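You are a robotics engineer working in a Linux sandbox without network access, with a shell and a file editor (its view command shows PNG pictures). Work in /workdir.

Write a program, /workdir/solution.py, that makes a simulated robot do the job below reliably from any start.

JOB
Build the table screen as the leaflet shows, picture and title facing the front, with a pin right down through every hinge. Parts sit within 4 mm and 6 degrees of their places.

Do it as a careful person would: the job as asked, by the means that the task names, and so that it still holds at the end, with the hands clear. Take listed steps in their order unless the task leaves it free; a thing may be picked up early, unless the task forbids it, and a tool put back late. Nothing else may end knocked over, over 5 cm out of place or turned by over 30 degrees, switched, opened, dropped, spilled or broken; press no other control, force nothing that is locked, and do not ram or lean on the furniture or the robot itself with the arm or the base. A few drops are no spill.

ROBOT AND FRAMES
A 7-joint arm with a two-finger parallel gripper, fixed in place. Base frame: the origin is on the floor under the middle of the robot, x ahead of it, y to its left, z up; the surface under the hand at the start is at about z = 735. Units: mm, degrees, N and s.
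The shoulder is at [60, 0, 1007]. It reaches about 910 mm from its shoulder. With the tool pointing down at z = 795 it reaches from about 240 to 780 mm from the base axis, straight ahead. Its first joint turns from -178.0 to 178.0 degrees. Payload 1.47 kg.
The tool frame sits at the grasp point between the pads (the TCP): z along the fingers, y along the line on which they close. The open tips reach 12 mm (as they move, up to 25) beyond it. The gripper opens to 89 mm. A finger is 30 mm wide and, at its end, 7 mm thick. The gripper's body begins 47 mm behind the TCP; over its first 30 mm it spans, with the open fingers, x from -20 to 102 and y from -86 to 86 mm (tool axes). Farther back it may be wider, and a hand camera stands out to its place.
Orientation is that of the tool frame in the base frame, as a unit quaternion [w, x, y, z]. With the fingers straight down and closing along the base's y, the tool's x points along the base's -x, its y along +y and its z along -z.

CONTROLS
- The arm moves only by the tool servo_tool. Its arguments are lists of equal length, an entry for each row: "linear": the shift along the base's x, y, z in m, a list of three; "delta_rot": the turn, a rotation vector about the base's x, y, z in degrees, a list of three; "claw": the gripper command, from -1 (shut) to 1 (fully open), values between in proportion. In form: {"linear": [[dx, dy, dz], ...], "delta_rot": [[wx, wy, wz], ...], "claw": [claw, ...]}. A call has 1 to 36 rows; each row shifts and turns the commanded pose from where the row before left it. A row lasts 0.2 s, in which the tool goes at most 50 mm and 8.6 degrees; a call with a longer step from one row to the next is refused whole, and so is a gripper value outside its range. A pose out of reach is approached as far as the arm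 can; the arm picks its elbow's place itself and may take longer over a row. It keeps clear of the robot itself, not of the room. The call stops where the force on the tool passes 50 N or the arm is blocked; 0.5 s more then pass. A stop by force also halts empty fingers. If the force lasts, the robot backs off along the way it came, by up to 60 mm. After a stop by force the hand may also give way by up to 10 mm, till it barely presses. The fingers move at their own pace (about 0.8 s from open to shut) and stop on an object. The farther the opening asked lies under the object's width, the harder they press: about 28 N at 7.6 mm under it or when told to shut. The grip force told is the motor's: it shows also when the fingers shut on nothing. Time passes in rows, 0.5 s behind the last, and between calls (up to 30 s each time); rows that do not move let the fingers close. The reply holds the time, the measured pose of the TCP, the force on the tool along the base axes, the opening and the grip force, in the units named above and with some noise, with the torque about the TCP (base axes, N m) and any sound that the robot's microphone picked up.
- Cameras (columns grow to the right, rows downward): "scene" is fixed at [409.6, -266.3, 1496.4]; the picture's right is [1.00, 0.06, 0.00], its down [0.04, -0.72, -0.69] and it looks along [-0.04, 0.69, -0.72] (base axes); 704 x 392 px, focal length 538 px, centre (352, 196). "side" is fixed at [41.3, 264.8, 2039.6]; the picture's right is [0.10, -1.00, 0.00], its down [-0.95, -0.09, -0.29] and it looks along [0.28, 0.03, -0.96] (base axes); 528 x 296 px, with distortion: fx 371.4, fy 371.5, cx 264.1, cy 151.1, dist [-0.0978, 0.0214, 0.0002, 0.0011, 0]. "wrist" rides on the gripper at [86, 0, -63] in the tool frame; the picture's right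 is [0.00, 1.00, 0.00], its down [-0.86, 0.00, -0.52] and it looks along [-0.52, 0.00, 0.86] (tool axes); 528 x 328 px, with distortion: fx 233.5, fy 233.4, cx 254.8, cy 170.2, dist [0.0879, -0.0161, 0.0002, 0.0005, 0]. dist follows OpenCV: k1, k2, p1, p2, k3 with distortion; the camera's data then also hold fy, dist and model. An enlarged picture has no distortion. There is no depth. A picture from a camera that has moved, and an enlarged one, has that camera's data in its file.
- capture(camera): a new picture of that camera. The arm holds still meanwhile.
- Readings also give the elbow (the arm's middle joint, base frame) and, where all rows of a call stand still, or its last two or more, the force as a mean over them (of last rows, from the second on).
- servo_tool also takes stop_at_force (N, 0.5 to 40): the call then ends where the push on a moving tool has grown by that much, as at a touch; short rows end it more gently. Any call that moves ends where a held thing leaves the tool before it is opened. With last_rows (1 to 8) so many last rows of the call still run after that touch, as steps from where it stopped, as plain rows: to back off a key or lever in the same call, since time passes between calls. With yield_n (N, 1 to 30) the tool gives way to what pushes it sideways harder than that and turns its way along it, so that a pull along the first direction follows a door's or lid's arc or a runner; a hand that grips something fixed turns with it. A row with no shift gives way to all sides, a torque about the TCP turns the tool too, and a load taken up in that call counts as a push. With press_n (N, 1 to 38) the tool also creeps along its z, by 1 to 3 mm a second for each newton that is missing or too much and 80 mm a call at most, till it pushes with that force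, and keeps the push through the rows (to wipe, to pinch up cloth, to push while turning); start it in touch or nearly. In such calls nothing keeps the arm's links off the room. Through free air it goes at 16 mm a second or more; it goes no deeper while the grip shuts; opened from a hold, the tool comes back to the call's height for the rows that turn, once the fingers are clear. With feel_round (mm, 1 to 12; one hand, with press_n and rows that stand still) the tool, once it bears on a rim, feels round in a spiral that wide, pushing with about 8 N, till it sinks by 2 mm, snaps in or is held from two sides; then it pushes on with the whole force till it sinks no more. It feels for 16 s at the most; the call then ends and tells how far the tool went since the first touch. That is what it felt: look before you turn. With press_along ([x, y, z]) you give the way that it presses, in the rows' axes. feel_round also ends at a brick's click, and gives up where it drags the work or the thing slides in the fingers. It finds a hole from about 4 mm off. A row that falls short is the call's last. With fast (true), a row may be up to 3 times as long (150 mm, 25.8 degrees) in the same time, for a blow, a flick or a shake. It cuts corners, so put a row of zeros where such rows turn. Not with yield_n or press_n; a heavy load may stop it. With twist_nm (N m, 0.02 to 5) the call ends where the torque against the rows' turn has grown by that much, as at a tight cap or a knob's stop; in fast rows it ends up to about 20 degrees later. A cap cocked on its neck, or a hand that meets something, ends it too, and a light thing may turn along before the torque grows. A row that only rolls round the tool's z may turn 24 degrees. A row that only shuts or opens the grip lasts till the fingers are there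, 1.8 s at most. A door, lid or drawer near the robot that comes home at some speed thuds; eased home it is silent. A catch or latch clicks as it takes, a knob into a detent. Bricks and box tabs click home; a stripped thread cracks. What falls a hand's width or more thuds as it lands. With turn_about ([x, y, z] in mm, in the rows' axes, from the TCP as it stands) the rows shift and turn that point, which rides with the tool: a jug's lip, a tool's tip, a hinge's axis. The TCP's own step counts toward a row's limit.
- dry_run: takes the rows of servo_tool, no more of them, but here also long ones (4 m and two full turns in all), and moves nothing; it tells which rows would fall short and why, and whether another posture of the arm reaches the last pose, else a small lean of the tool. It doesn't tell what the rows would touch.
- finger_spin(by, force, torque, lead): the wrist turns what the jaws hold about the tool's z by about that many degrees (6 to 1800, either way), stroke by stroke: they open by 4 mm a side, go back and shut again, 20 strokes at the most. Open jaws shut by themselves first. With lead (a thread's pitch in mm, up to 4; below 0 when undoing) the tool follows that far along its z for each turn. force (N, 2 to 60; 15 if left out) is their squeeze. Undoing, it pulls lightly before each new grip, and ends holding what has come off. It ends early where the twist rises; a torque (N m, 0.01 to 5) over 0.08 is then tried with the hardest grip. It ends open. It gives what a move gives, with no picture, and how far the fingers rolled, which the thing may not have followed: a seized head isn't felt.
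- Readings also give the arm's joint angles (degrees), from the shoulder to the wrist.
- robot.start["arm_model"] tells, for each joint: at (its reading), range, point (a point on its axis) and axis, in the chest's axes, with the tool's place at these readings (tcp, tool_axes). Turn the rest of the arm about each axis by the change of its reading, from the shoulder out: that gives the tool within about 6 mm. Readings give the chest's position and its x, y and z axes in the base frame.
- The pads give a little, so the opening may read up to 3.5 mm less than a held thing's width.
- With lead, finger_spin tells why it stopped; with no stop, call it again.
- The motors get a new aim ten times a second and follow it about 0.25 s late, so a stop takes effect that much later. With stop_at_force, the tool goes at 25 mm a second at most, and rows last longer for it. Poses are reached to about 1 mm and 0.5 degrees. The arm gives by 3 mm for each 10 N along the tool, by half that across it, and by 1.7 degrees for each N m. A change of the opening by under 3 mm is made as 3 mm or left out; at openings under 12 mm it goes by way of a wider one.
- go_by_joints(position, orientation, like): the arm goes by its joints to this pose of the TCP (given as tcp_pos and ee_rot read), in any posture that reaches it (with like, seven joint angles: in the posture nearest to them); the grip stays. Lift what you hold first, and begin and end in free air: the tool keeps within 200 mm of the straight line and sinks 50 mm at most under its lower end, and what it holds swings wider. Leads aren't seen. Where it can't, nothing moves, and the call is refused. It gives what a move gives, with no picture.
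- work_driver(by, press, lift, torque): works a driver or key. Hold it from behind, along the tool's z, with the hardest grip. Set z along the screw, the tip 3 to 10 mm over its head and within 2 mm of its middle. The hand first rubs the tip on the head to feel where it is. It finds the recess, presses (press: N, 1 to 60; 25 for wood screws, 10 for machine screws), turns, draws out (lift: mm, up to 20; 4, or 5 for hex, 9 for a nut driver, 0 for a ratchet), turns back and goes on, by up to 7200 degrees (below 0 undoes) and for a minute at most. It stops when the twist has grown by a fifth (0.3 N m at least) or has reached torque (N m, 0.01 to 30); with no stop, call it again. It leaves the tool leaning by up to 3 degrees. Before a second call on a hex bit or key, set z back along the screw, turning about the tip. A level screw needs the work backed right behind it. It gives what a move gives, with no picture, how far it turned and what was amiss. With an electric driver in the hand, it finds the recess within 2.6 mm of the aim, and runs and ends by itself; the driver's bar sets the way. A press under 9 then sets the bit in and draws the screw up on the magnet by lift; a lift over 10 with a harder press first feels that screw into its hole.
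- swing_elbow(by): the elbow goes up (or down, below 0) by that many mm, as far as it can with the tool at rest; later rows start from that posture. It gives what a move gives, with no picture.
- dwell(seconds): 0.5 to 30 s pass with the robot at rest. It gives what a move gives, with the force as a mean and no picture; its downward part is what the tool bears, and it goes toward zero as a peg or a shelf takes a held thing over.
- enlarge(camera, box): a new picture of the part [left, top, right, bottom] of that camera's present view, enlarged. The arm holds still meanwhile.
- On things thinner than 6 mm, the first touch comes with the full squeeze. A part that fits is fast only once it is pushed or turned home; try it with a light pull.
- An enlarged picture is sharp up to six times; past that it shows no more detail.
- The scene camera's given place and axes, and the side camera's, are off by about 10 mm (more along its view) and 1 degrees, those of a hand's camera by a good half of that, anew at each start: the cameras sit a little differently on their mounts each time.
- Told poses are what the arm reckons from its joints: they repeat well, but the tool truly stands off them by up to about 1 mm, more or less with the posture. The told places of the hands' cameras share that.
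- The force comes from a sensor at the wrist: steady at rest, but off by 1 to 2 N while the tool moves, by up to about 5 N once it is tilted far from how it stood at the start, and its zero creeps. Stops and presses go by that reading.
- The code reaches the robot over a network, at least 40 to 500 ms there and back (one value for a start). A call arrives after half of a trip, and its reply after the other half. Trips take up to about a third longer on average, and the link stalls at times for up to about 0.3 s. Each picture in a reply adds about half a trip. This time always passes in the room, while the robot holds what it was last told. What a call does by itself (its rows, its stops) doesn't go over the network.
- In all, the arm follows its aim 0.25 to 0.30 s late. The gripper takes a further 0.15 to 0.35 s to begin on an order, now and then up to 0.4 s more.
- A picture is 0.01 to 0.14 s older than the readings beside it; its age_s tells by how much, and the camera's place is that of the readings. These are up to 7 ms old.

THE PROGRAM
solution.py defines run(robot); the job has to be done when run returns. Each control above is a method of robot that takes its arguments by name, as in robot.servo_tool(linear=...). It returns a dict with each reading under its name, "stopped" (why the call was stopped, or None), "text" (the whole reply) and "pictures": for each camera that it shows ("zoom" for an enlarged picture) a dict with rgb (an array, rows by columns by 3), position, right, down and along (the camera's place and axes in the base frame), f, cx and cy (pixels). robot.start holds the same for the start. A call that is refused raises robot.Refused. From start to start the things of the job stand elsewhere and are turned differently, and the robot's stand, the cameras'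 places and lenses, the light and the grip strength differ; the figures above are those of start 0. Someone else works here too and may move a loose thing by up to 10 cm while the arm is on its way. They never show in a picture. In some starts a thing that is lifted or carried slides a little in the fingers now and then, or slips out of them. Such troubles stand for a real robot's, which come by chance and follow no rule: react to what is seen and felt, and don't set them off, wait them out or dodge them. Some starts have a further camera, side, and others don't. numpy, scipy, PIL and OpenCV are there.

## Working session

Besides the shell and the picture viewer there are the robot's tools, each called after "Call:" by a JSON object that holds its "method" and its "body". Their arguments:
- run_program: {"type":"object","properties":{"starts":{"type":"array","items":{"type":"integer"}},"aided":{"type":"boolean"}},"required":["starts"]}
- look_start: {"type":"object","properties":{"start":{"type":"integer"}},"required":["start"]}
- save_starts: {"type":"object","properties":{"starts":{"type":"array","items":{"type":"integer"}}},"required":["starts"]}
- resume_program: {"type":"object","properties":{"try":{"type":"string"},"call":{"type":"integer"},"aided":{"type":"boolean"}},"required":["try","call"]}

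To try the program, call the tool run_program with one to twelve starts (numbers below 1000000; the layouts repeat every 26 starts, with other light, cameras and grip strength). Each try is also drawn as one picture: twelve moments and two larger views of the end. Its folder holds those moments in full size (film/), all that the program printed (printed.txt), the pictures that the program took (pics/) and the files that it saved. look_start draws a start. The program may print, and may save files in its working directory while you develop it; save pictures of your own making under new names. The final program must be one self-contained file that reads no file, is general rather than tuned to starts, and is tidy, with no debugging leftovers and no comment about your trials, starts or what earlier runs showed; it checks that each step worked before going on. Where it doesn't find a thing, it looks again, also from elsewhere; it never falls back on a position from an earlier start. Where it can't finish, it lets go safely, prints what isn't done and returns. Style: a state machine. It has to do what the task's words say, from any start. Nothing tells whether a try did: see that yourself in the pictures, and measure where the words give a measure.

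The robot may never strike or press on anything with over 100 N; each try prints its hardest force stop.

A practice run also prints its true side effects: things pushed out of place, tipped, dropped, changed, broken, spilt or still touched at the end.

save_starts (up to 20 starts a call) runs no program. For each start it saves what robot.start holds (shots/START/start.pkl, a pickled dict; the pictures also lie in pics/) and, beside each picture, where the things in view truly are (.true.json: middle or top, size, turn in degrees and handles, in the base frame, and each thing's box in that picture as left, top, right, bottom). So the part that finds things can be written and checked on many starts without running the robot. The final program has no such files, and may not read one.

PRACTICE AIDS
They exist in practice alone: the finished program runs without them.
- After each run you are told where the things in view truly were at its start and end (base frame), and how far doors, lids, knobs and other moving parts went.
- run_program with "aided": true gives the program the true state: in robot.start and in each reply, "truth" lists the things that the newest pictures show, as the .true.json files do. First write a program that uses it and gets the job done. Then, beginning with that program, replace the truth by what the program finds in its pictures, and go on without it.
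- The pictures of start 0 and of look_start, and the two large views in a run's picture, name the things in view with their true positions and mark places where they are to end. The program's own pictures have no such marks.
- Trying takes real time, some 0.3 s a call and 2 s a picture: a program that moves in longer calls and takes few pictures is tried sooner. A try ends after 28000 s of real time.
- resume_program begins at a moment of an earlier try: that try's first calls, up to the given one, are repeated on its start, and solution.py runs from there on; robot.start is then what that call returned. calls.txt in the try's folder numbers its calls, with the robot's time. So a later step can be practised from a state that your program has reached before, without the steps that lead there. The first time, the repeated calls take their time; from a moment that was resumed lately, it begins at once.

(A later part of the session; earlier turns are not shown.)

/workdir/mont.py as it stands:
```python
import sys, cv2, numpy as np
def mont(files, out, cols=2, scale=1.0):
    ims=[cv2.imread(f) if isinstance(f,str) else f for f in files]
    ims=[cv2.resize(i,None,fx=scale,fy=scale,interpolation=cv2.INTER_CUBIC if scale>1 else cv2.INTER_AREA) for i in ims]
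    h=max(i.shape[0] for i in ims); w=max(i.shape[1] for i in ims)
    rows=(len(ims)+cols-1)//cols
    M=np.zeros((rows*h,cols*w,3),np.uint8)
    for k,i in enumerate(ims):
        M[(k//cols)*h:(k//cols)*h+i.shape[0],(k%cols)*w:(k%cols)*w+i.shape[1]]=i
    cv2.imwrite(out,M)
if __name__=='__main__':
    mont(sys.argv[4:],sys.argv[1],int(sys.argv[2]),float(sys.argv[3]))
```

View /workdir/tmp/a.png

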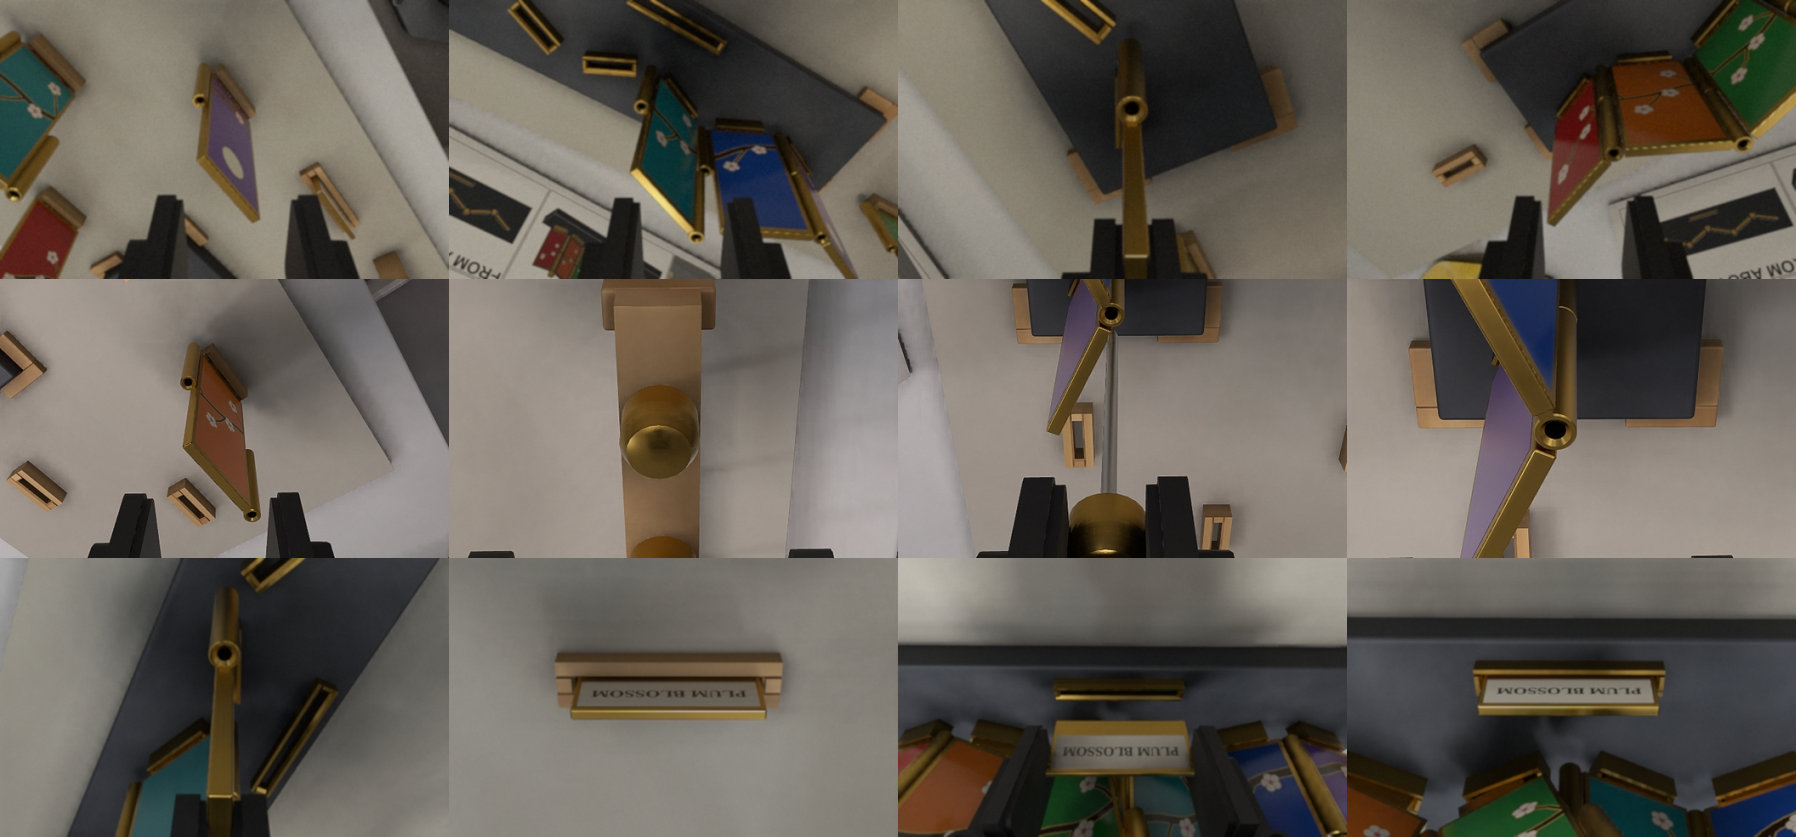

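```bash
cd /workdir; ls; cat src/10_geometry.py; cat dev.py
```

```text
an.py
base_aided.py
colstat.py
dev.py
e1.py
e2.py
e3.py
e4.py
e5.py
explib.py
fit1.py
fit2.py
mont.py
pics
runs
shots
showlog.py
solution.py
src
start0
tmp
vis.py
"""Builds the table screen: six leaves into the plinth, five hinge pins, the title plate.

Lengths are in mm and angles in degrees.  Every part has a frame with x along its width,
y toward its back and z up.  The hand camera is calibrated on the plinth, and all places
come from fitting the parts' shapes to its pictures.
"""
from dataclasses import dataclass, field

import cv2
import numpy as np
from scipy.ndimage import map_coordinates
from scipy.optimize import least_squares
from scipy.spatial.transform import Rotation

EX, EY, EZ = np.eye(3)


# ---------------------------------------------------------------- geometry

def turn(vector):
    return Rotation.from_rotvec(np.asarray(vector, float), degrees=True).as_matrix()


def turn_vector(matrix):
    return Rotation.from_matrix(matrix).as_rotvec(degrees=True)


def unit(v):
    return v / np.maximum(np.linalg.norm(v, axis=-1, keepdims=True), 1e-9)


def heading(v):
    return float(np.degrees(np.arctan2(v[1], v[0])))


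def toward(angle):
    return turn(angle * EZ) @ EX


def wrap(angle):
    return (angle + 180) % 360 - 180


def grid(*axes):
    return np.stack(np.meshgrid(*axes, indexing="ij"), -1).reshape(-1, len(axes)).astype(float)


def span(reach, step):
    return np.arange(-round(reach / step), round(reach / step) + 1) * float(step)


class Pose:
    """A rigid placement.  Calling it maps points out of its own frame."""

    def __init__(self, p=(0, 0, 0), R=np.eye(3)):
        self.p, self.R = np.array(p, float), np.array(R, float)

    def __call__(self, points):
        return np.asarray(points, float) @ self.R.T + self.p

    def __matmul__(self, other):
        return Pose(self(other.p), self.R @ other.R)

    def inverse(self):
        return Pose(-self.R.T @ self.p, self.R.T)

    def shifted(self, by):
        return Pose(self.p + by, self.R)

    def nudged(self, step, pivot=np.zeros(3)):
        """Shifted by step[:3] and turned by step[3:] about pivot, all in its own frame."""
        R = turn(step[3:])
        return self @ Pose(step[:3] + pivot - R @ pivot, R)

    @property
    def yaw(self):
        return heading(self.R[:, 0])

    @property
    def tilt(self):
        return float(np.degrees(np.arccos(np.clip(self.R[2, 2], -1, 1))))
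import glob,pickle,sys,os,time
import numpy as np, cv2
from mont import mont
def build(out='solution.py',extra=''):
    s='\n\n'.join(open(f).read().rstrip('\n')+'\n' for f in sorted(glob.glob('/workdir/src/*.py')))
    if out: open(out,'w').write(s+extra)
    return s
def lib():
    import types
    m=types.ModuleType('sol'); sys.modules['sol']=m
    open('/workdir/tmp/sol_built.py','w').write(build(None))
    exec(compile(build(None),'/workdir/tmp/sol_built.py','exec'),m.__dict__); return m
```

```bash
cd /workdir; cat base_aided.py; cat vis.py; cat fit1.py; cat colstat.py
```

```text
import numpy as np, cv2, pickle, time
from scipy.spatial.transform import Rotation as Rot
def Rz(d): return Rot.from_euler('z',d,degrees=True).as_matrix()
def Ry(d): return Rot.from_euler('y',d,degrees=True).as_matrix()
def rv(R): return Rot.from_matrix(R).as_rotvec(degrees=True)
def tool_axes(yaw,lean=0): return Rz(yaw)@np.diag([1.,-1,-1])@Ry(-lean)
def wrap(a): return (a+180)%360-180
class Arm:
    def __init__(s,robot):
        s.r=robot; s.log=[]; s.take(robot.start); s.claw=1.0
        s.cp,s.cR=s.p,s.R
        h=np.degrees(np.arctan2(s.R[1,0],s.R[0,0])); g=s.radial(s.p)-s.last['joint angles'][6]
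        s.yaw=g+wrap(h-g); s.lean=0
        w=robot.start['pictures']['wrist']; s.w=w
        s.M=s.R.T@np.array([w['right'],w['down'],w['along']]).T; s.m=s.R.T@(np.array(w['position'])-s.p)
    def radial(s,p): return np.degrees(np.arctan2(p[1],p[0]-60))
    def take(s,r):
        s.last=r; s.p=np.array(r['tcp_pos']); q=r['ee_rot']; s.R=Rot.from_quat([q[1],q[2],q[3],q[0]]).as_matrix(); s.F=np.array(r['contact_force']); s.gapv=r['finger_gap']
    def move(s,p,yaw=None,lean=None,step=40,hold=1,ease=True,**kw):
        p=np.array(p,float)
        if yaw is None: yaw=s.yaw
        if lean is None: lean=s.lean
        n=max(1,int(np.ceil(max(np.linalg.norm(p-s.cp)/step,np.hypot(yaw-s.yaw,lean-s.lean)/8)*(1.5 if ease else 1))))
        u=np.arange(1,n+1)/n
        if ease: u=u*u*(3-2*u)
        P=[s.cp]+[s.cp+(p-s.cp)*t for t in u]; Rs=[s.cR]+[tool_axes(s.yaw+(yaw-s.yaw)*t,s.lean+(lean-s.lean)*t) for t in u]
        lin=[list((P[i+1]-P[i])/1000) for i in range(n)]+[[0,0,0]]*hold; rot=[list(rv(Rs[i+1]@Rs[i].T)) for i in range(n)]+[[0,0,0]]*hold
        for k in range(0,len(lin),36):
            s.take(s.r.servo_tool(linear=lin[k:k+36],delta_rot=rot[k:k+36],claw=[s.claw]*len(lin[k:k+36]),**kw))
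            if s.last['stopped']: break
        s.yaw,s.lean=yaw,lean
        e=np.linalg.norm(s.p-p); er=np.linalg.norm(rv(s.R@Rs[-1].T))
        if s.last['stopped'] or e>5 or er>2:
            print('   STOP/short',s.last['t'],round(e,1),round(er,1),(s.last['stopped'] or '')[:70],s.F,s.last['joint angles']); s.cp,s.cR=s.p,s.R
        elif kw: s.cp,s.cR=p,Rs[-1]
        else: s.cp=p+0.5*(s.p-p); s.cR=Rot.from_rotvec(0.5*rv(s.R@Rs[-1].T),degrees=True).as_matrix()@Rs[-1]
        extra=[l for l in s.last['text'].split('\n') if l.split(':')[0] not in ('t','tcp_pos','ee_rot','contact_force','moment','finger_gap','gripper_force','joint angles','elbow',"joints allow a turn about the tool's z of",'chest position','chest axes') and not l.startswith('stopped') and 'mean' not in l]
        if extra: print('   TEXT',s.last['t'],extra)
        return s.last['stopped']
    def wind(s,yaw,p): r=s.radial(p); return r+wrap(yaw-r)
    def go(s,p,yaw,lean=0,z=930,step=40,wind=True):
        if wind: yaw=s.wind(yaw,p)
        if s.cp[2]<z-1: s.move([s.cp[0],s.cp[1],z],hold=0,step=step)
        s.move([p[0],p[1],max(p[2],z)],yaw,lean,step=step)
        if p[2]<z: s.move(p,step=step)
    def grip(s,g):
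        s.claw=g/44.4-1
        s.take(s.r.servo_tool(linear=[[0,0,0]]*2,delta_rot=[[0,0,0]]*2,claw=[s.claw]*2))
    def snap(s,tag,P=None,mag=1):
        if P is None: box=[0,0,528,328]
        else:
            q=(s.R@s.M).T@(P-s.p-s.R@s.m); u,v=q[:2]/q[2]*s.w['f']+[s.w['cx'],s.w['cy']]; w,h=264/mag,164/mag
            u=np.clip(u,w,528-w); v=np.clip(v,h,328-h); box=[int(round(x)) for x in (u-w,v-h,u+w,v+h)]
        if P is None: r=s.r.capture(camera='wrist'); pic=r['pictures']['wrist']
        else: r=s.r.enlarge(camera='wrist',box=box); pic=r['pictures']['zoom']
        s.log.append(dict(tag=tag,pic=pic,tcp=s.p,q=s.last['ee_rot'],gap=s.gapv,truth=r.get('truth'),t=s.last['t']))
        return r.get('truth')
    def scene(s,tag,P):
        p=s.r.start['pictures']['scene']; q=np.array([p['right'],p['down'],p['along']])@(P-p['position']); u=np.clip(p['cx']+p['f']*q[0]/q[2],70,634); v=np.clip(p['cy']+p['f']*q[1]/q[2],40,352)
        r=s.r.enlarge(camera='scene',box=[int(u-70),int(v-39),int(u+70),int(v+39)])
        s.log.append(dict(tag=tag,pic=r['pictures']['zoom'],tcp=s.p,q=s.last['ee_rot'],gap=s.gapv,truth=r.get('truth'),t=s.last['t']))
    def view(s,P,yaw,lean,dist,z=930):
        R=tool_axes(yaw,lean); s.go(P-R@(s.m+dist*s.M[:,2]),yaw,lean,z)
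    def tool(s,v): return s.p+s.R@np.array(v,float)
def run(robot):
    a=Arm(robot)
    import sys; out=sys.stdout; sys.stdout=open('notes.txt','w')
    try: job(robot,a)
    finally: sys.stdout.close(); sys.stdout=out; pickle.dump(dict(start={k:v for k,v in robot.start.items()},log=a.log),open('log.pkl','wb'))
def job(robot,a):
    T=robot.start['truth']; tp=[t for t in T if t['name']=='title plate'][0]; by=tp['yaw']; B=Rz(by)
    est=[np.array(t['centre'][:2])-(B@[x,y,0])[:2] for n,x,y in (('title',125,-110),('blue',-330,-10),('teal',335,-10),('green',-245,80),('orange',-250,-95),('purple',254.6,-95),('red',240.4,80)) for t in T if t['name'].startswith(n)]
    O=np.r_[np.mean(est,0),747.]; print('board',O)
    b=lambda x,y,z:O+B@np.array([x,y,z],float)
    P=b(0,55,30)
    for yaw,lean,d in ((225,0,400),(180,-25,300),(180,10,260),(90,-25,300),(0,10,260),(0,-25,300),(-45,0,400)):
        a.view(P,by+yaw,lean,d); a.snap('cal',P,d/200)
        if d==400: a.snap('wide')
    for x in (230,-230):
        for yaw in ((-35,205) if x>0 else (215,-25)):
            a.view(b(x,-20,40),by+yaw,0,380); a.snap('survey')
    def state(tr,name): return [(t['centre'],t['yaw'],t['tilt']) for t in tr or [] if t['name'].startswith(name)]
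    for i,(name,x,y) in enumerate((('purple',250,-95),('blue',-330,-10),('teal',335,-10),('green',-245,80),('orange',-250,-95),('red',245,80))):
        side=180 if name=='red' else 0
        a.grip(30)
        C=b(x,y,62)
        a.view(C,by+90,-5,230); a.snap(name+' back',C,2)
        a.view(C,by+(215 if side else -35),0,230); tr=a.snap(name+' front',C,2)
        s0=state(tr,name); 
        if not s0 or np.linalg.norm(np.array(s0[0][0][:2])-C[:2])>7: print('MOVED',name,s0); continue
        a.go(b(x,y,150),by+side); a.move(b(x,y,115),step=10); a.grip(0); f0=a.F
        a.snap(name+' grasp',a.tool([25,0,45]),2.4)
        a.move(a.cp+[0,0,25],step=8); w=a.F-f0
        ang=25 if i%2 else -25; S=b((i-2.5)*50.75,67,132); off=B@Rz(ang)@[6,0,0]
        a.go(S+off+[0,0,60],by+side+ang,z=1010,step=30); a.move(S+off+[0,0,19],step=10)
        tr=a.snap(name+' hover',a.tool([25,0,45]),2.4); s1=state(tr,name)
        rel=np.round(a.R.T@(np.array(s1[0][0])-a.p),1) if s1 else None
        print(name,'t',a.last['t'],'weight',np.round(w,1),'gap',a.gapv,'in hand',rel,s1)
        if a.gapv<2: print('LOST',name); a.grip(30); a.move(a.cp+[0,0,150]); a.snap('lost'); a.scene('lost',S); continue
        if abs(rel[2]-59)>1.6 or s1[0][2]>1: a.scene(name+' slid',a.tool([0,0,50]))
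        a.move(S+[0,0,18],step=3); f0=a.F
        a.move(S-[0,0,0.5],step=1.2,ease=False,hold=0,stop_at_force=8); print('    in',np.round(a.R.T@(a.p-S),1),np.round(a.F-f0,1))
        a.move([a.p[0],a.p[1],a.p[2]+0.5],hold=2); print('    rest',np.round(a.R.T@(a.p-S),1),np.round(a.R.T@(a.F-f0),1),a.last['moment'])
        a.grip(24); a.move(a.cp+[0,0,40],step=15)
        C=b((i-2.5)*50.75,67,79); a.view(C,by+ang+(215 if side else -35),0,230); tr=a.snap(name+' placed',C,2); print('    placed',state(tr,name))
    for j in range(5):
        x=12-38*j; a.grip(32); H=b(-101.5+50.75*j,55.2 if j%2==0 else 78.8,129)
        a.go(H+[0,0,75],by); a.snap('bore',H,4)
        a.go(b(x,-118,160),by); a.snap('pin',b(x,-118,88),4); a.move(b(x,-118,109),step=10); a.grip(0); a.snap('pin grasp',a.tool([0,0,55]),3)
        a.move(a.cp+[0,0,90],step=15)
        a.go(H+[0,0,106+10],by,z=1010,step=30); tr=a.snap('pin hover',a.tool([0,0,55]),3)
        rel=[np.round(a.R.T@(np.array(s[0])-a.p),1).tolist()+[s[2]] for s in state(tr,'hinge') if np.linalg.norm(np.array(s[0])-a.p)<90]
        print('pin',j,'t',a.last['t'],'gap',a.gapv,'in hand',rel)
        if a.gapv<2: print('LOST pin'); a.grip(30); a.move(a.cp+[0,0,100]); a.snap('lost'); a.scene('lost',H); continue
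        if rel and (abs(rel[0][2]-59.5)>1.6 or rel[0][3]>1): a.scene('pin slid',a.tool([0,0,50]))
        f0=a.F; a.move(H+[0,0,26.5],step=2.6,ease=False,hold=0,stop_at_force=8); print('    in',np.round(a.R.T@(a.p-H),1),np.round(a.F-f0,1))
        a.grip(30); a.move(a.cp+[0,0,50],step=15); a.snap('pin placed',H,3)
    a.grip(76); C=b(125,-110,18)
    a.view(C,by-45,0,230); a.snap('title',C,3.5)
    a.view(C,by-90,0,230); a.snap('title',C,3.5)
    R=tool_axes(by-90,15); G=b(125,-110,14.5)-R@[0,0,20]
    a.go(G+[0,0,50],by-90,15); a.move(G,step=5,stop_at_force=8); a.grip(0); a.snap('title grasp',a.tool([0,0,20]),1.2); a.scene('title grasp',C); f0=a.F
    a.move(a.cp+[0,0,25],step=8)
    S=G+B@[-125,132,17]
    a.go(S+B@[0,-25,30],by-90,15,z=900,step=30,wind=False) if 0 else None
    a.move([a.cp[0],a.cp[1],890],step=25); Q=S+B@[0,-10,0]; a.move([Q[0],Q[1],890],step=25); a.move(S+[0,0,14],step=6,ease=False,stop_at_force=8)
    tr=a.snap('title hover',a.tool([0,0,20]),1.2); a.scene('title hover',S); print('title','gap',a.gapv,state(tr,'title'),a.last['joint angles'],a.last['elbow'])
    if a.gapv<2: print('LOST title')
    f0=a.F; a.move(S-[0,0,1.5],step=1.2,ease=False,hold=0,stop_at_force=8); print('    in',np.round(B.T@(a.p-S),1),np.round(a.F-f0,1))
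    a.grip(76); a.move(a.cp+B@[0,-10,110],step=15); a.snap('title placed',b(0,22,30),3)
    a.move(a.cp+[0,0,100],lean=0); tr=a.snap('end',b(0,55,80),1.3)
    print('END',[(t['name'][:6],np.round(B.T@(np.array(t['centre'])-O)).tolist(),t['yaw']-by,t['tilt']) for t in tr if t['name'][:5] not in('scree','slate')])
import numpy as np, cv2
from scipy.spatial.transform import Rotation as Rot
from scipy.optimize import least_squares
from scipy.ndimage import map_coordinates, gaussian_filter
from explib import Rz,Ry,Rx,quatR
def cam(p,he=np.zeros(6)):
    A=np.array([p['right'],p['down'],p['along']],float).T
    u,_,vt=np.linalg.svd(A); A=u@vt
    return np.array(p['position'])+A@he[:3], A@Rot.from_rotvec(np.radians(he[3:])).as_matrix()
def proj(p,P,he=np.zeros(6)):
    c,A=cam(p,he); q=(np.asarray(P)-c)@A
    xy=q[...,:2]/q[...,2:]
    if p.get('dist') is not None:
        r2=(xy**2).sum(-1,keepdims=True); xy=xy*(1+p['dist'][0]*r2+p['dist'][1]*r2*r2)
    return xy*p['f']+[p['cx'],p['cy']]
def rectify(p,O,U,V,ur,vr,res,he=np.zeros(6),off=0):
    uu,vv=np.meshgrid(np.arange(ur[0],ur[1],res),np.arange(vr[1],vr[0],-res))
    P=O+uu[...,None]*U+vv[...,None]*V
    uv=(proj(p,P,he)+off).astype(np.float32)
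    return cv2.remap(p['rgb'],uv[...,0],uv[...,1],cv2.INTER_CUBIC)
def grid(im,ur,vr,res,step):
    im=im[:,:,::-1].copy()
    for u in np.arange(np.ceil(ur[0]/step)*step,ur[1],step):
        x=int(round((u-ur[0])/res)); cv2.line(im,(x,0),(x,8),(0,255,255),1); cv2.putText(im,'%g'%u,(x-8,20),0,0.35,(0,255,255),1)
        for v in np.arange(np.ceil(vr[0]/step)*step,vr[1],step):
            y=int(round((vr[1]-v)/res)); cv2.circle(im,(x,y),1,(0,255,0),-1)
    for v in np.arange(np.ceil(vr[0]/step)*step,vr[1],step):
        y=int(round((vr[1]-v)/res)); cv2.putText(im,'%g'%v,(2,y+4),0,0.35,(0,255,255),1)
    return im
import pickle
from vis import *
from mont import mont
L=[l['pic'] for l in pickle.load(open('runs/004_start0/log.pkl','rb'))[1:]]+[l['pic'] for l in pickle.load(open('runs/005_start0/log.pkl','rb'))[:3]]
names=['a','b','sp','sy','ang','ta','tb','ty','tz','pz','px','py']
d0=np.array([17.5,6,50.75,12,25,33.5,5,-33,-6,-14,170,46.])
def rect(c,ang,a,b,na,nb,pol,inset=0.85):
    R=Rz(ang); P=[];N=[]
    for s in (1,-1):
        for t in np.linspace(-inset,inset,na): P.append([t*a,s*b,0]); N.append([0,s,0])
        for t in np.linspace(-inset,inset,nb)*.7: P.append([s*a,t*b,0]); N.append([s,0,0])
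    return np.array(P)@R.T+c, np.array(N,float)@R.T*pol
def model(d):
    a,b,sp,sy,ang,ta,tb,ty,tz,pz,px,py=d
    parts=[rect([(i-2.5)*sp,sy,0],ang*(1 if i%2 else -1),a,b,8,3,1) for i in range(6)]
    parts.append(rect([0,ty,tz],0,ta,tb,14,3,1))
    parts.append(rect([0,0,pz],0,px,py,24,8,-1,0.75))
    return np.vstack([p[0] for p in parts]),np.vstack([p[1] for p in parts]),np.concatenate([[i]*len(p[0]) for i,p in enumerate(parts)])
def world(P,pose): return P@Rz(pose[3]).T+pose[:3]
def measure(p,he,W,Nw,rng_mm,kind):
    g=gaussian_filter(p['rgb'][...,0].astype(float)*0.6+p['rgb'][...,1]*0.4,0.7)
    T=np.cross([0,0,1],Nw)
    uv=proj(p,W,he); t=proj(p,W+T,he)-uv; n=np.c_[t[:,1],-t[:,0]]; n/=np.linalg.norm(n,axis=1)[:,None]
    dn=((proj(p,W+Nw,he)-uv)*n).sum(1); n*=np.sign(dn)[:,None]; sc=np.abs(dn)
    s=np.linspace(-1,1,41)[None]*(rng_mm*sc+1)[:,None]
    q=uv[:,None]+s[...,None]*n[:,None]
    v=map_coordinates(g,[q[...,1],q[...,0]],order=3,mode='nearest')
    gr=-np.gradient(v,axis=1)/np.gradient(s,axis=1)
    k=gr.argmax(1); i=np.arange(len(k)); ok=(k>0)&(k<40)&(gr[i,k]>5); k=np.clip(k,1,39)
    a,b,c=gr[i,k-1],gr[i,k],gr[i,k+1]; off=s[i,k]+(s[:,1]-s[:,0])*0.5*(a-c)/np.minimum(a-2*b+c,-1e-6)
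    ok&=(uv[:,0]>8)&(uv[:,0]<520)&(uv[:,1]>8)&(uv[:,1]<320)
    cc,_=cam(p,he); ok&=(kind<7)|(((cc-W)*Nw).sum(1)>0)
    return uv+off[:,None]*n,n,ok,sc
def unpack(x): return x[:6],x[6:10],x[10:22],x[22:].reshape(-1,6)
x=np.r_[np.zeros(6),488.9,415.9,777,-45,d0,np.zeros(6*len(L))]
for it,rng in enumerate((4,3,2,1.5,1,1,0.7)):
    he,pose,d,pv=unpack(x); P,N,kind=model(d)
    M=[measure(p,he+pv[i],world(P,pose),N@Rz(pose[3]).T,rng,kind) for i,p in enumerate(L)]
    def res(x):
        he,pose,d,pv=unpack(x); W=world(model(d)[0],pose)
        r=[(((proj(p,W,he+pv[i])-M[i][0])*M[i][1]).sum(1))[M[i][2]] for i,p in enumerate(L)]
        return np.concatenate(r+[(d-d0)*(10 if it<3 else 0.01),(pv*[1,1,1,8,8,8]).ravel()*(10 if it<2 else 1),[(pose[2]-777)*10]])
    r=least_squares(res,x,loss='soft_l1',f_scale=0.5); x=r.x
    print(it,np.median(np.abs(r.fun)),np.round(x[:10],2))
he,pose,d,pv=unpack(x)
print(dict(zip(names,np.round(d,2)))); print(np.round(pv,2))
pickle.dump((he,pose),open('tmp/he0.pkl','wb'))
ims=[]
for i in (2,4,8,9):
    im=cv2.resize(L[i]['rgb'][:,:,::-1],None,fx=1.4,fy=1.4)
    for u in proj(L[i],world(model(d)[0],pose),he+pv[i]): cv2.circle(im,tuple(int(v) for v in (u+0.5)*1.4),1,(0,255,0),-1)
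    ims.append(im)
mont(ims,'tmp/a.png',2)
exec(open('fit1.py').read().split('def unpack')[0].replace("L=[l","0 and [l"))
import glob
d=np.array([17.1,5.64,50.72,12,25,33.1,5.09,-33,-5,-13,169.7,45.8]); P,N,kind=model(d)
out={}
for run in sorted(glob.glob('runs/009_*')+glob.glob('runs/010_*')):
    D=pickle.load(open(run+'/log.pkl','rb')); L=[l['pic'] for l in D['log'] if l['tag']=='cal']
    tp=[t for t in D['start']['truth'] if t['name']=='title plate'][0]
    c=np.array(tp['centre'])+Rz(-45)@[-125,165,0]; x=np.r_[np.zeros(6),c[0],c[1],777,-45]
    # coarse per-view shift
    obs=[]
    for p in L:
        g=gaussian_filter(p['rgb'][...,0].astype(float)-p['rgb'][...,2],1.5); uv=proj(p,world(P-N*1.2,x[6:])[kind<7]); uo=proj(p,world(P+N*3,x[6:])[kind<7])
        best=max(((map_coordinates(g,(uv+[a,b]).T[::-1],order=0)-map_coordinates(g,(uo+[a,b]).T[::-1],order=0)).sum(),a,b) for a in range(-30,31,1) for b in range(-30,31,1))
        obs.append(uv+best[1:])
    x=least_squares(lambda x:np.r_[np.concatenate([(proj(p,world(P-N*1.2,x[6:])[kind<7],x[:6])-o).mean(0) for p,o in zip(L,obs)]),x[:6]*[.1,.1,.1,1,1,1],x[9]+45,(x[8]-777)],x).x
    for rng in (3,2,1.2,0.8):
        M=[measure(p,x[:6],world(P,x[6:]),N@Rz(x[9]).T,rng,kind) for p in L]
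        r=least_squares(lambda x:np.concatenate([(((proj(p,world(P,x[6:]),x[:6])-m[0])*m[1]).sum(1))[m[2]] for p,m in zip(L,M)]),x,loss='soft_l1',f_scale=0.5); x=r.x
    print(run,np.round(x,2),'truth',np.round(c,1),np.median(np.abs(r.fun)).round(2)); out[run]=x
pickle.dump(out,open('tmp/cal.pkl','wb'))
```

```bash
cd /workdir; cat showlog.py mont.py; python3 -c "
import pickle
D=pickle.load(open('runs/010_start2/log.pkl','rb'))
print([(i,l['tag']) for i,l in enumerate(D['log'])])
print({k:(v if k!='rgb' else v.shape) for k,v in D['log'][0]['pic'].items()})
print(D['start'].keys())
print({k:(v if k!='rgb' else v.shape) for k,v in D['start']['pictures']['wrist'].items()})
print(D['start']['arm_model'])
"; nproc; free -g | head -2
```

```text
import sys,pickle,cv2
from mont import mont
L=pickle.load(open(sys.argv[1],"rb")); L=L["log"] if isinstance(L,dict) else L
idx=eval(sys.argv[2]); cols=int(sys.argv[3]); sc=float(sys.argv[4]); out=sys.argv[5] if len(sys.argv)>5 else 'tmp/a.png'
ims=[]
for i in idx:
    im=L[i]['pic']['rgb'][:,:,::-1].copy()
    cv2.putText(im,f"{i} {L[i]['tag']}",(4,14),0,0.5,(0,255,255),1); ims.append(im)
mont(ims,out,cols,sc); print(len(L))
import sys, cv2, numpy as np
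def mont(files, out, cols=2, scale=1.0):
    ims=[cv2.imread(f) if isinstance(f,str) else f for f in files]
    ims=[cv2.resize(i,None,fx=scale,fy=scale,interpolation=cv2.INTER_CUBIC if scale>1 else cv2.INTER_AREA) for i in ims]
    h=max(i.shape[0] for i in ims); w=max(i.shape[1] for i in ims)
    rows=(len(ims)+cols-1)//cols
    M=np.zeros((rows*h,cols*w,3),np.uint8)
    for k,i in enumerate(ims):
        M[(k//cols)*h:(k//cols)*h+i.shape[0],(k%cols)*w:(k%cols)*w+i.shape[1]]=i
    cv2.imwrite(out,M)
if __name__=='__main__':
    mont(sys.argv[4:],sys.argv[1],int(sys.argv[2]),float(sys.argv[3]))
[(0, 'cal'), (1, 'wide'), (2, 'cal'), (3, 'cal'), (4, 'cal'), (5, 'cal'), (6, 'cal'), (7, 'cal'), (8, 'wide'), (9, 'survey'), (10, 'survey'), (11, 'survey'), (12, 'survey'), (13, 'purple back'), (14, 'purple front'), (15, 'purple grasp'), (16, 'purple hover'), (17, 'purple placed'), (18, 'blue back'), (19, 'blue front'), (20, 'blue grasp'), (21, 'blue hover'), (22, 'blue placed'), (23, 'teal back'), (24, 'teal front'), (25, 'teal grasp'), (26, 'teal hover'), (27, 'teal placed'), (28, 'green back'), (29, 'green front'), (30, 'green grasp'), (31, 'green hover'), (32, 'green placed'), (33, 'orange back'), (34, 'orange front'), (35, 'orange grasp'), (36, 'orange hover'), (37, 'orange placed'), (38, 'red back'), (39, 'red front'), (40, 'red grasp'), (41, 'red hover'), (42, 'red placed'), (43, 'bore'), (44, 'pin'), (45, 'pin grasp'), (46, 'pin hover'), (47, 'pin placed'), (48, 'bore'), (49, 'pin'), (50, 'pin grasp'), (51, 'pin hover'), (52, 'pin placed'), (53, 'bore'), (54, 'pin'), (55, 'pin grasp'), (56, 'pin hover'), (57, 'pin placed'), (58, 'bore'), (59, 'pin'), (60, 'pin grasp'), (61, 'pin hover'), (62, 'pin placed'), (63, 'bore'), (64, 'pin'), (65, 'pin grasp'), (66, 'pin hover'),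 (67, 'pin placed'), (68, 'title'), (69, 'title'), (70, 'title grasp'), (71, 'title grasp'), (72, 'title hover'), (73, 'title hover'), (74, 'title placed'), (75, 'end')]
{'position': array([ 282.2,  416.1, 1118.9]), 'right': array([0.0021, 1.    , 0.0016]), 'down': array([ 0.8564, -0.0026,  0.5163]), 'along': array([ 5.163e-01,  3.000e-04, -8.564e-01]), 'f': 472.2, 'cx': 263.7, 'cy': 164.6, 'age_s': 0.039, 'rgb': (328, 528, 3)}
dict_keys(['stopped', 'text', 't', 'tcp_pos', 'ee_rot', 'contact_force', 'moment', 'finger_gap', 'gripper_force', 'joint angles', 'elbow', 'chest position', 'chest axes', 'truth', 'pictures', 'arm_model'])
{'position': array([  31.2,  476.2, 1051.4]), 'right': array([0.0021, 1.    , 0.0014]), 'down': array([ 0.8567, -0.0026,  0.5158]), 'along': array([ 5.158e-01,  1.000e-04, -8.567e-01]), 'f': 233.5, 'cx': 254.8, 'cy': 170.2, 'fy': 233.4, 'dist': array([ 0.0879, -0.0161,  0.0002,  0.0005,  0.    ]), 'model': 'radial', 'age_s': 0.034, 'rgb': (328, 528, 3)}
{'at': [82.91, 1.21, 0.15, 111.96, 0.07, 66.76, -96.86], 'range': [[-175.0, 175.0], [-116.0, 118.0], [-175.0, 175.0], [-3.0, 181.0], [-175.0, 175.0], [-95.0, 178.0], [-175.0, 175.0]], 'point': [[60.0, 0.0, 0.0], [60.0, 0.0, 0.0], [60.8, 6.2, 292.9], [67.1, 58.3, 291.8], [108.8, 401.1, 228.3], [108.8, 401.1, 228.3], [117.9, 476.7, 131.4]], 'axis': [[0.0, 0.0, 1.0], [-0.9924, 0.1233, 0.0], [0.0026, 0.021, 0.9998], [-0.9927, 0.1207, 0.0001], [0.111, 0.9126, -0.3935], [-0.9926, 0.1212, 0.0013], [-0.0011, 0.0013, -1.0]], 'slides': [False, False, False, False, False, False, False], 'tcp': [117.7, 476.9, -18.4], 'tool_axes': [[-1.0, 0.0018, 0.0011], [0.0018, 1.0, 0.0013], [-0.0011, 0.0013, -1.0]]}
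2
               total        used        free      shared  buff/cache   available
Mem:               3           0           3           0           0           3
```

View /workdir/start0/pics/000_scene.png

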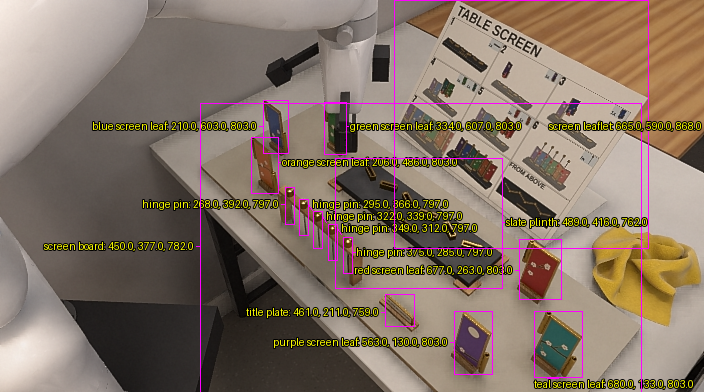

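```bash
cd /workdir; python3 showlog.py runs/010_start2/log.pkl "[0,1,2,3,4,6,8,9,10,11,12,75]" 3 1 tmp/a.png; python3 showlog.py runs/010_start2/log.pkl "[18,19,20,21,22,36,43,44,45,46,47,68,69,70,72]" 3 1 tmp/b.png
```

```text
76
76
```

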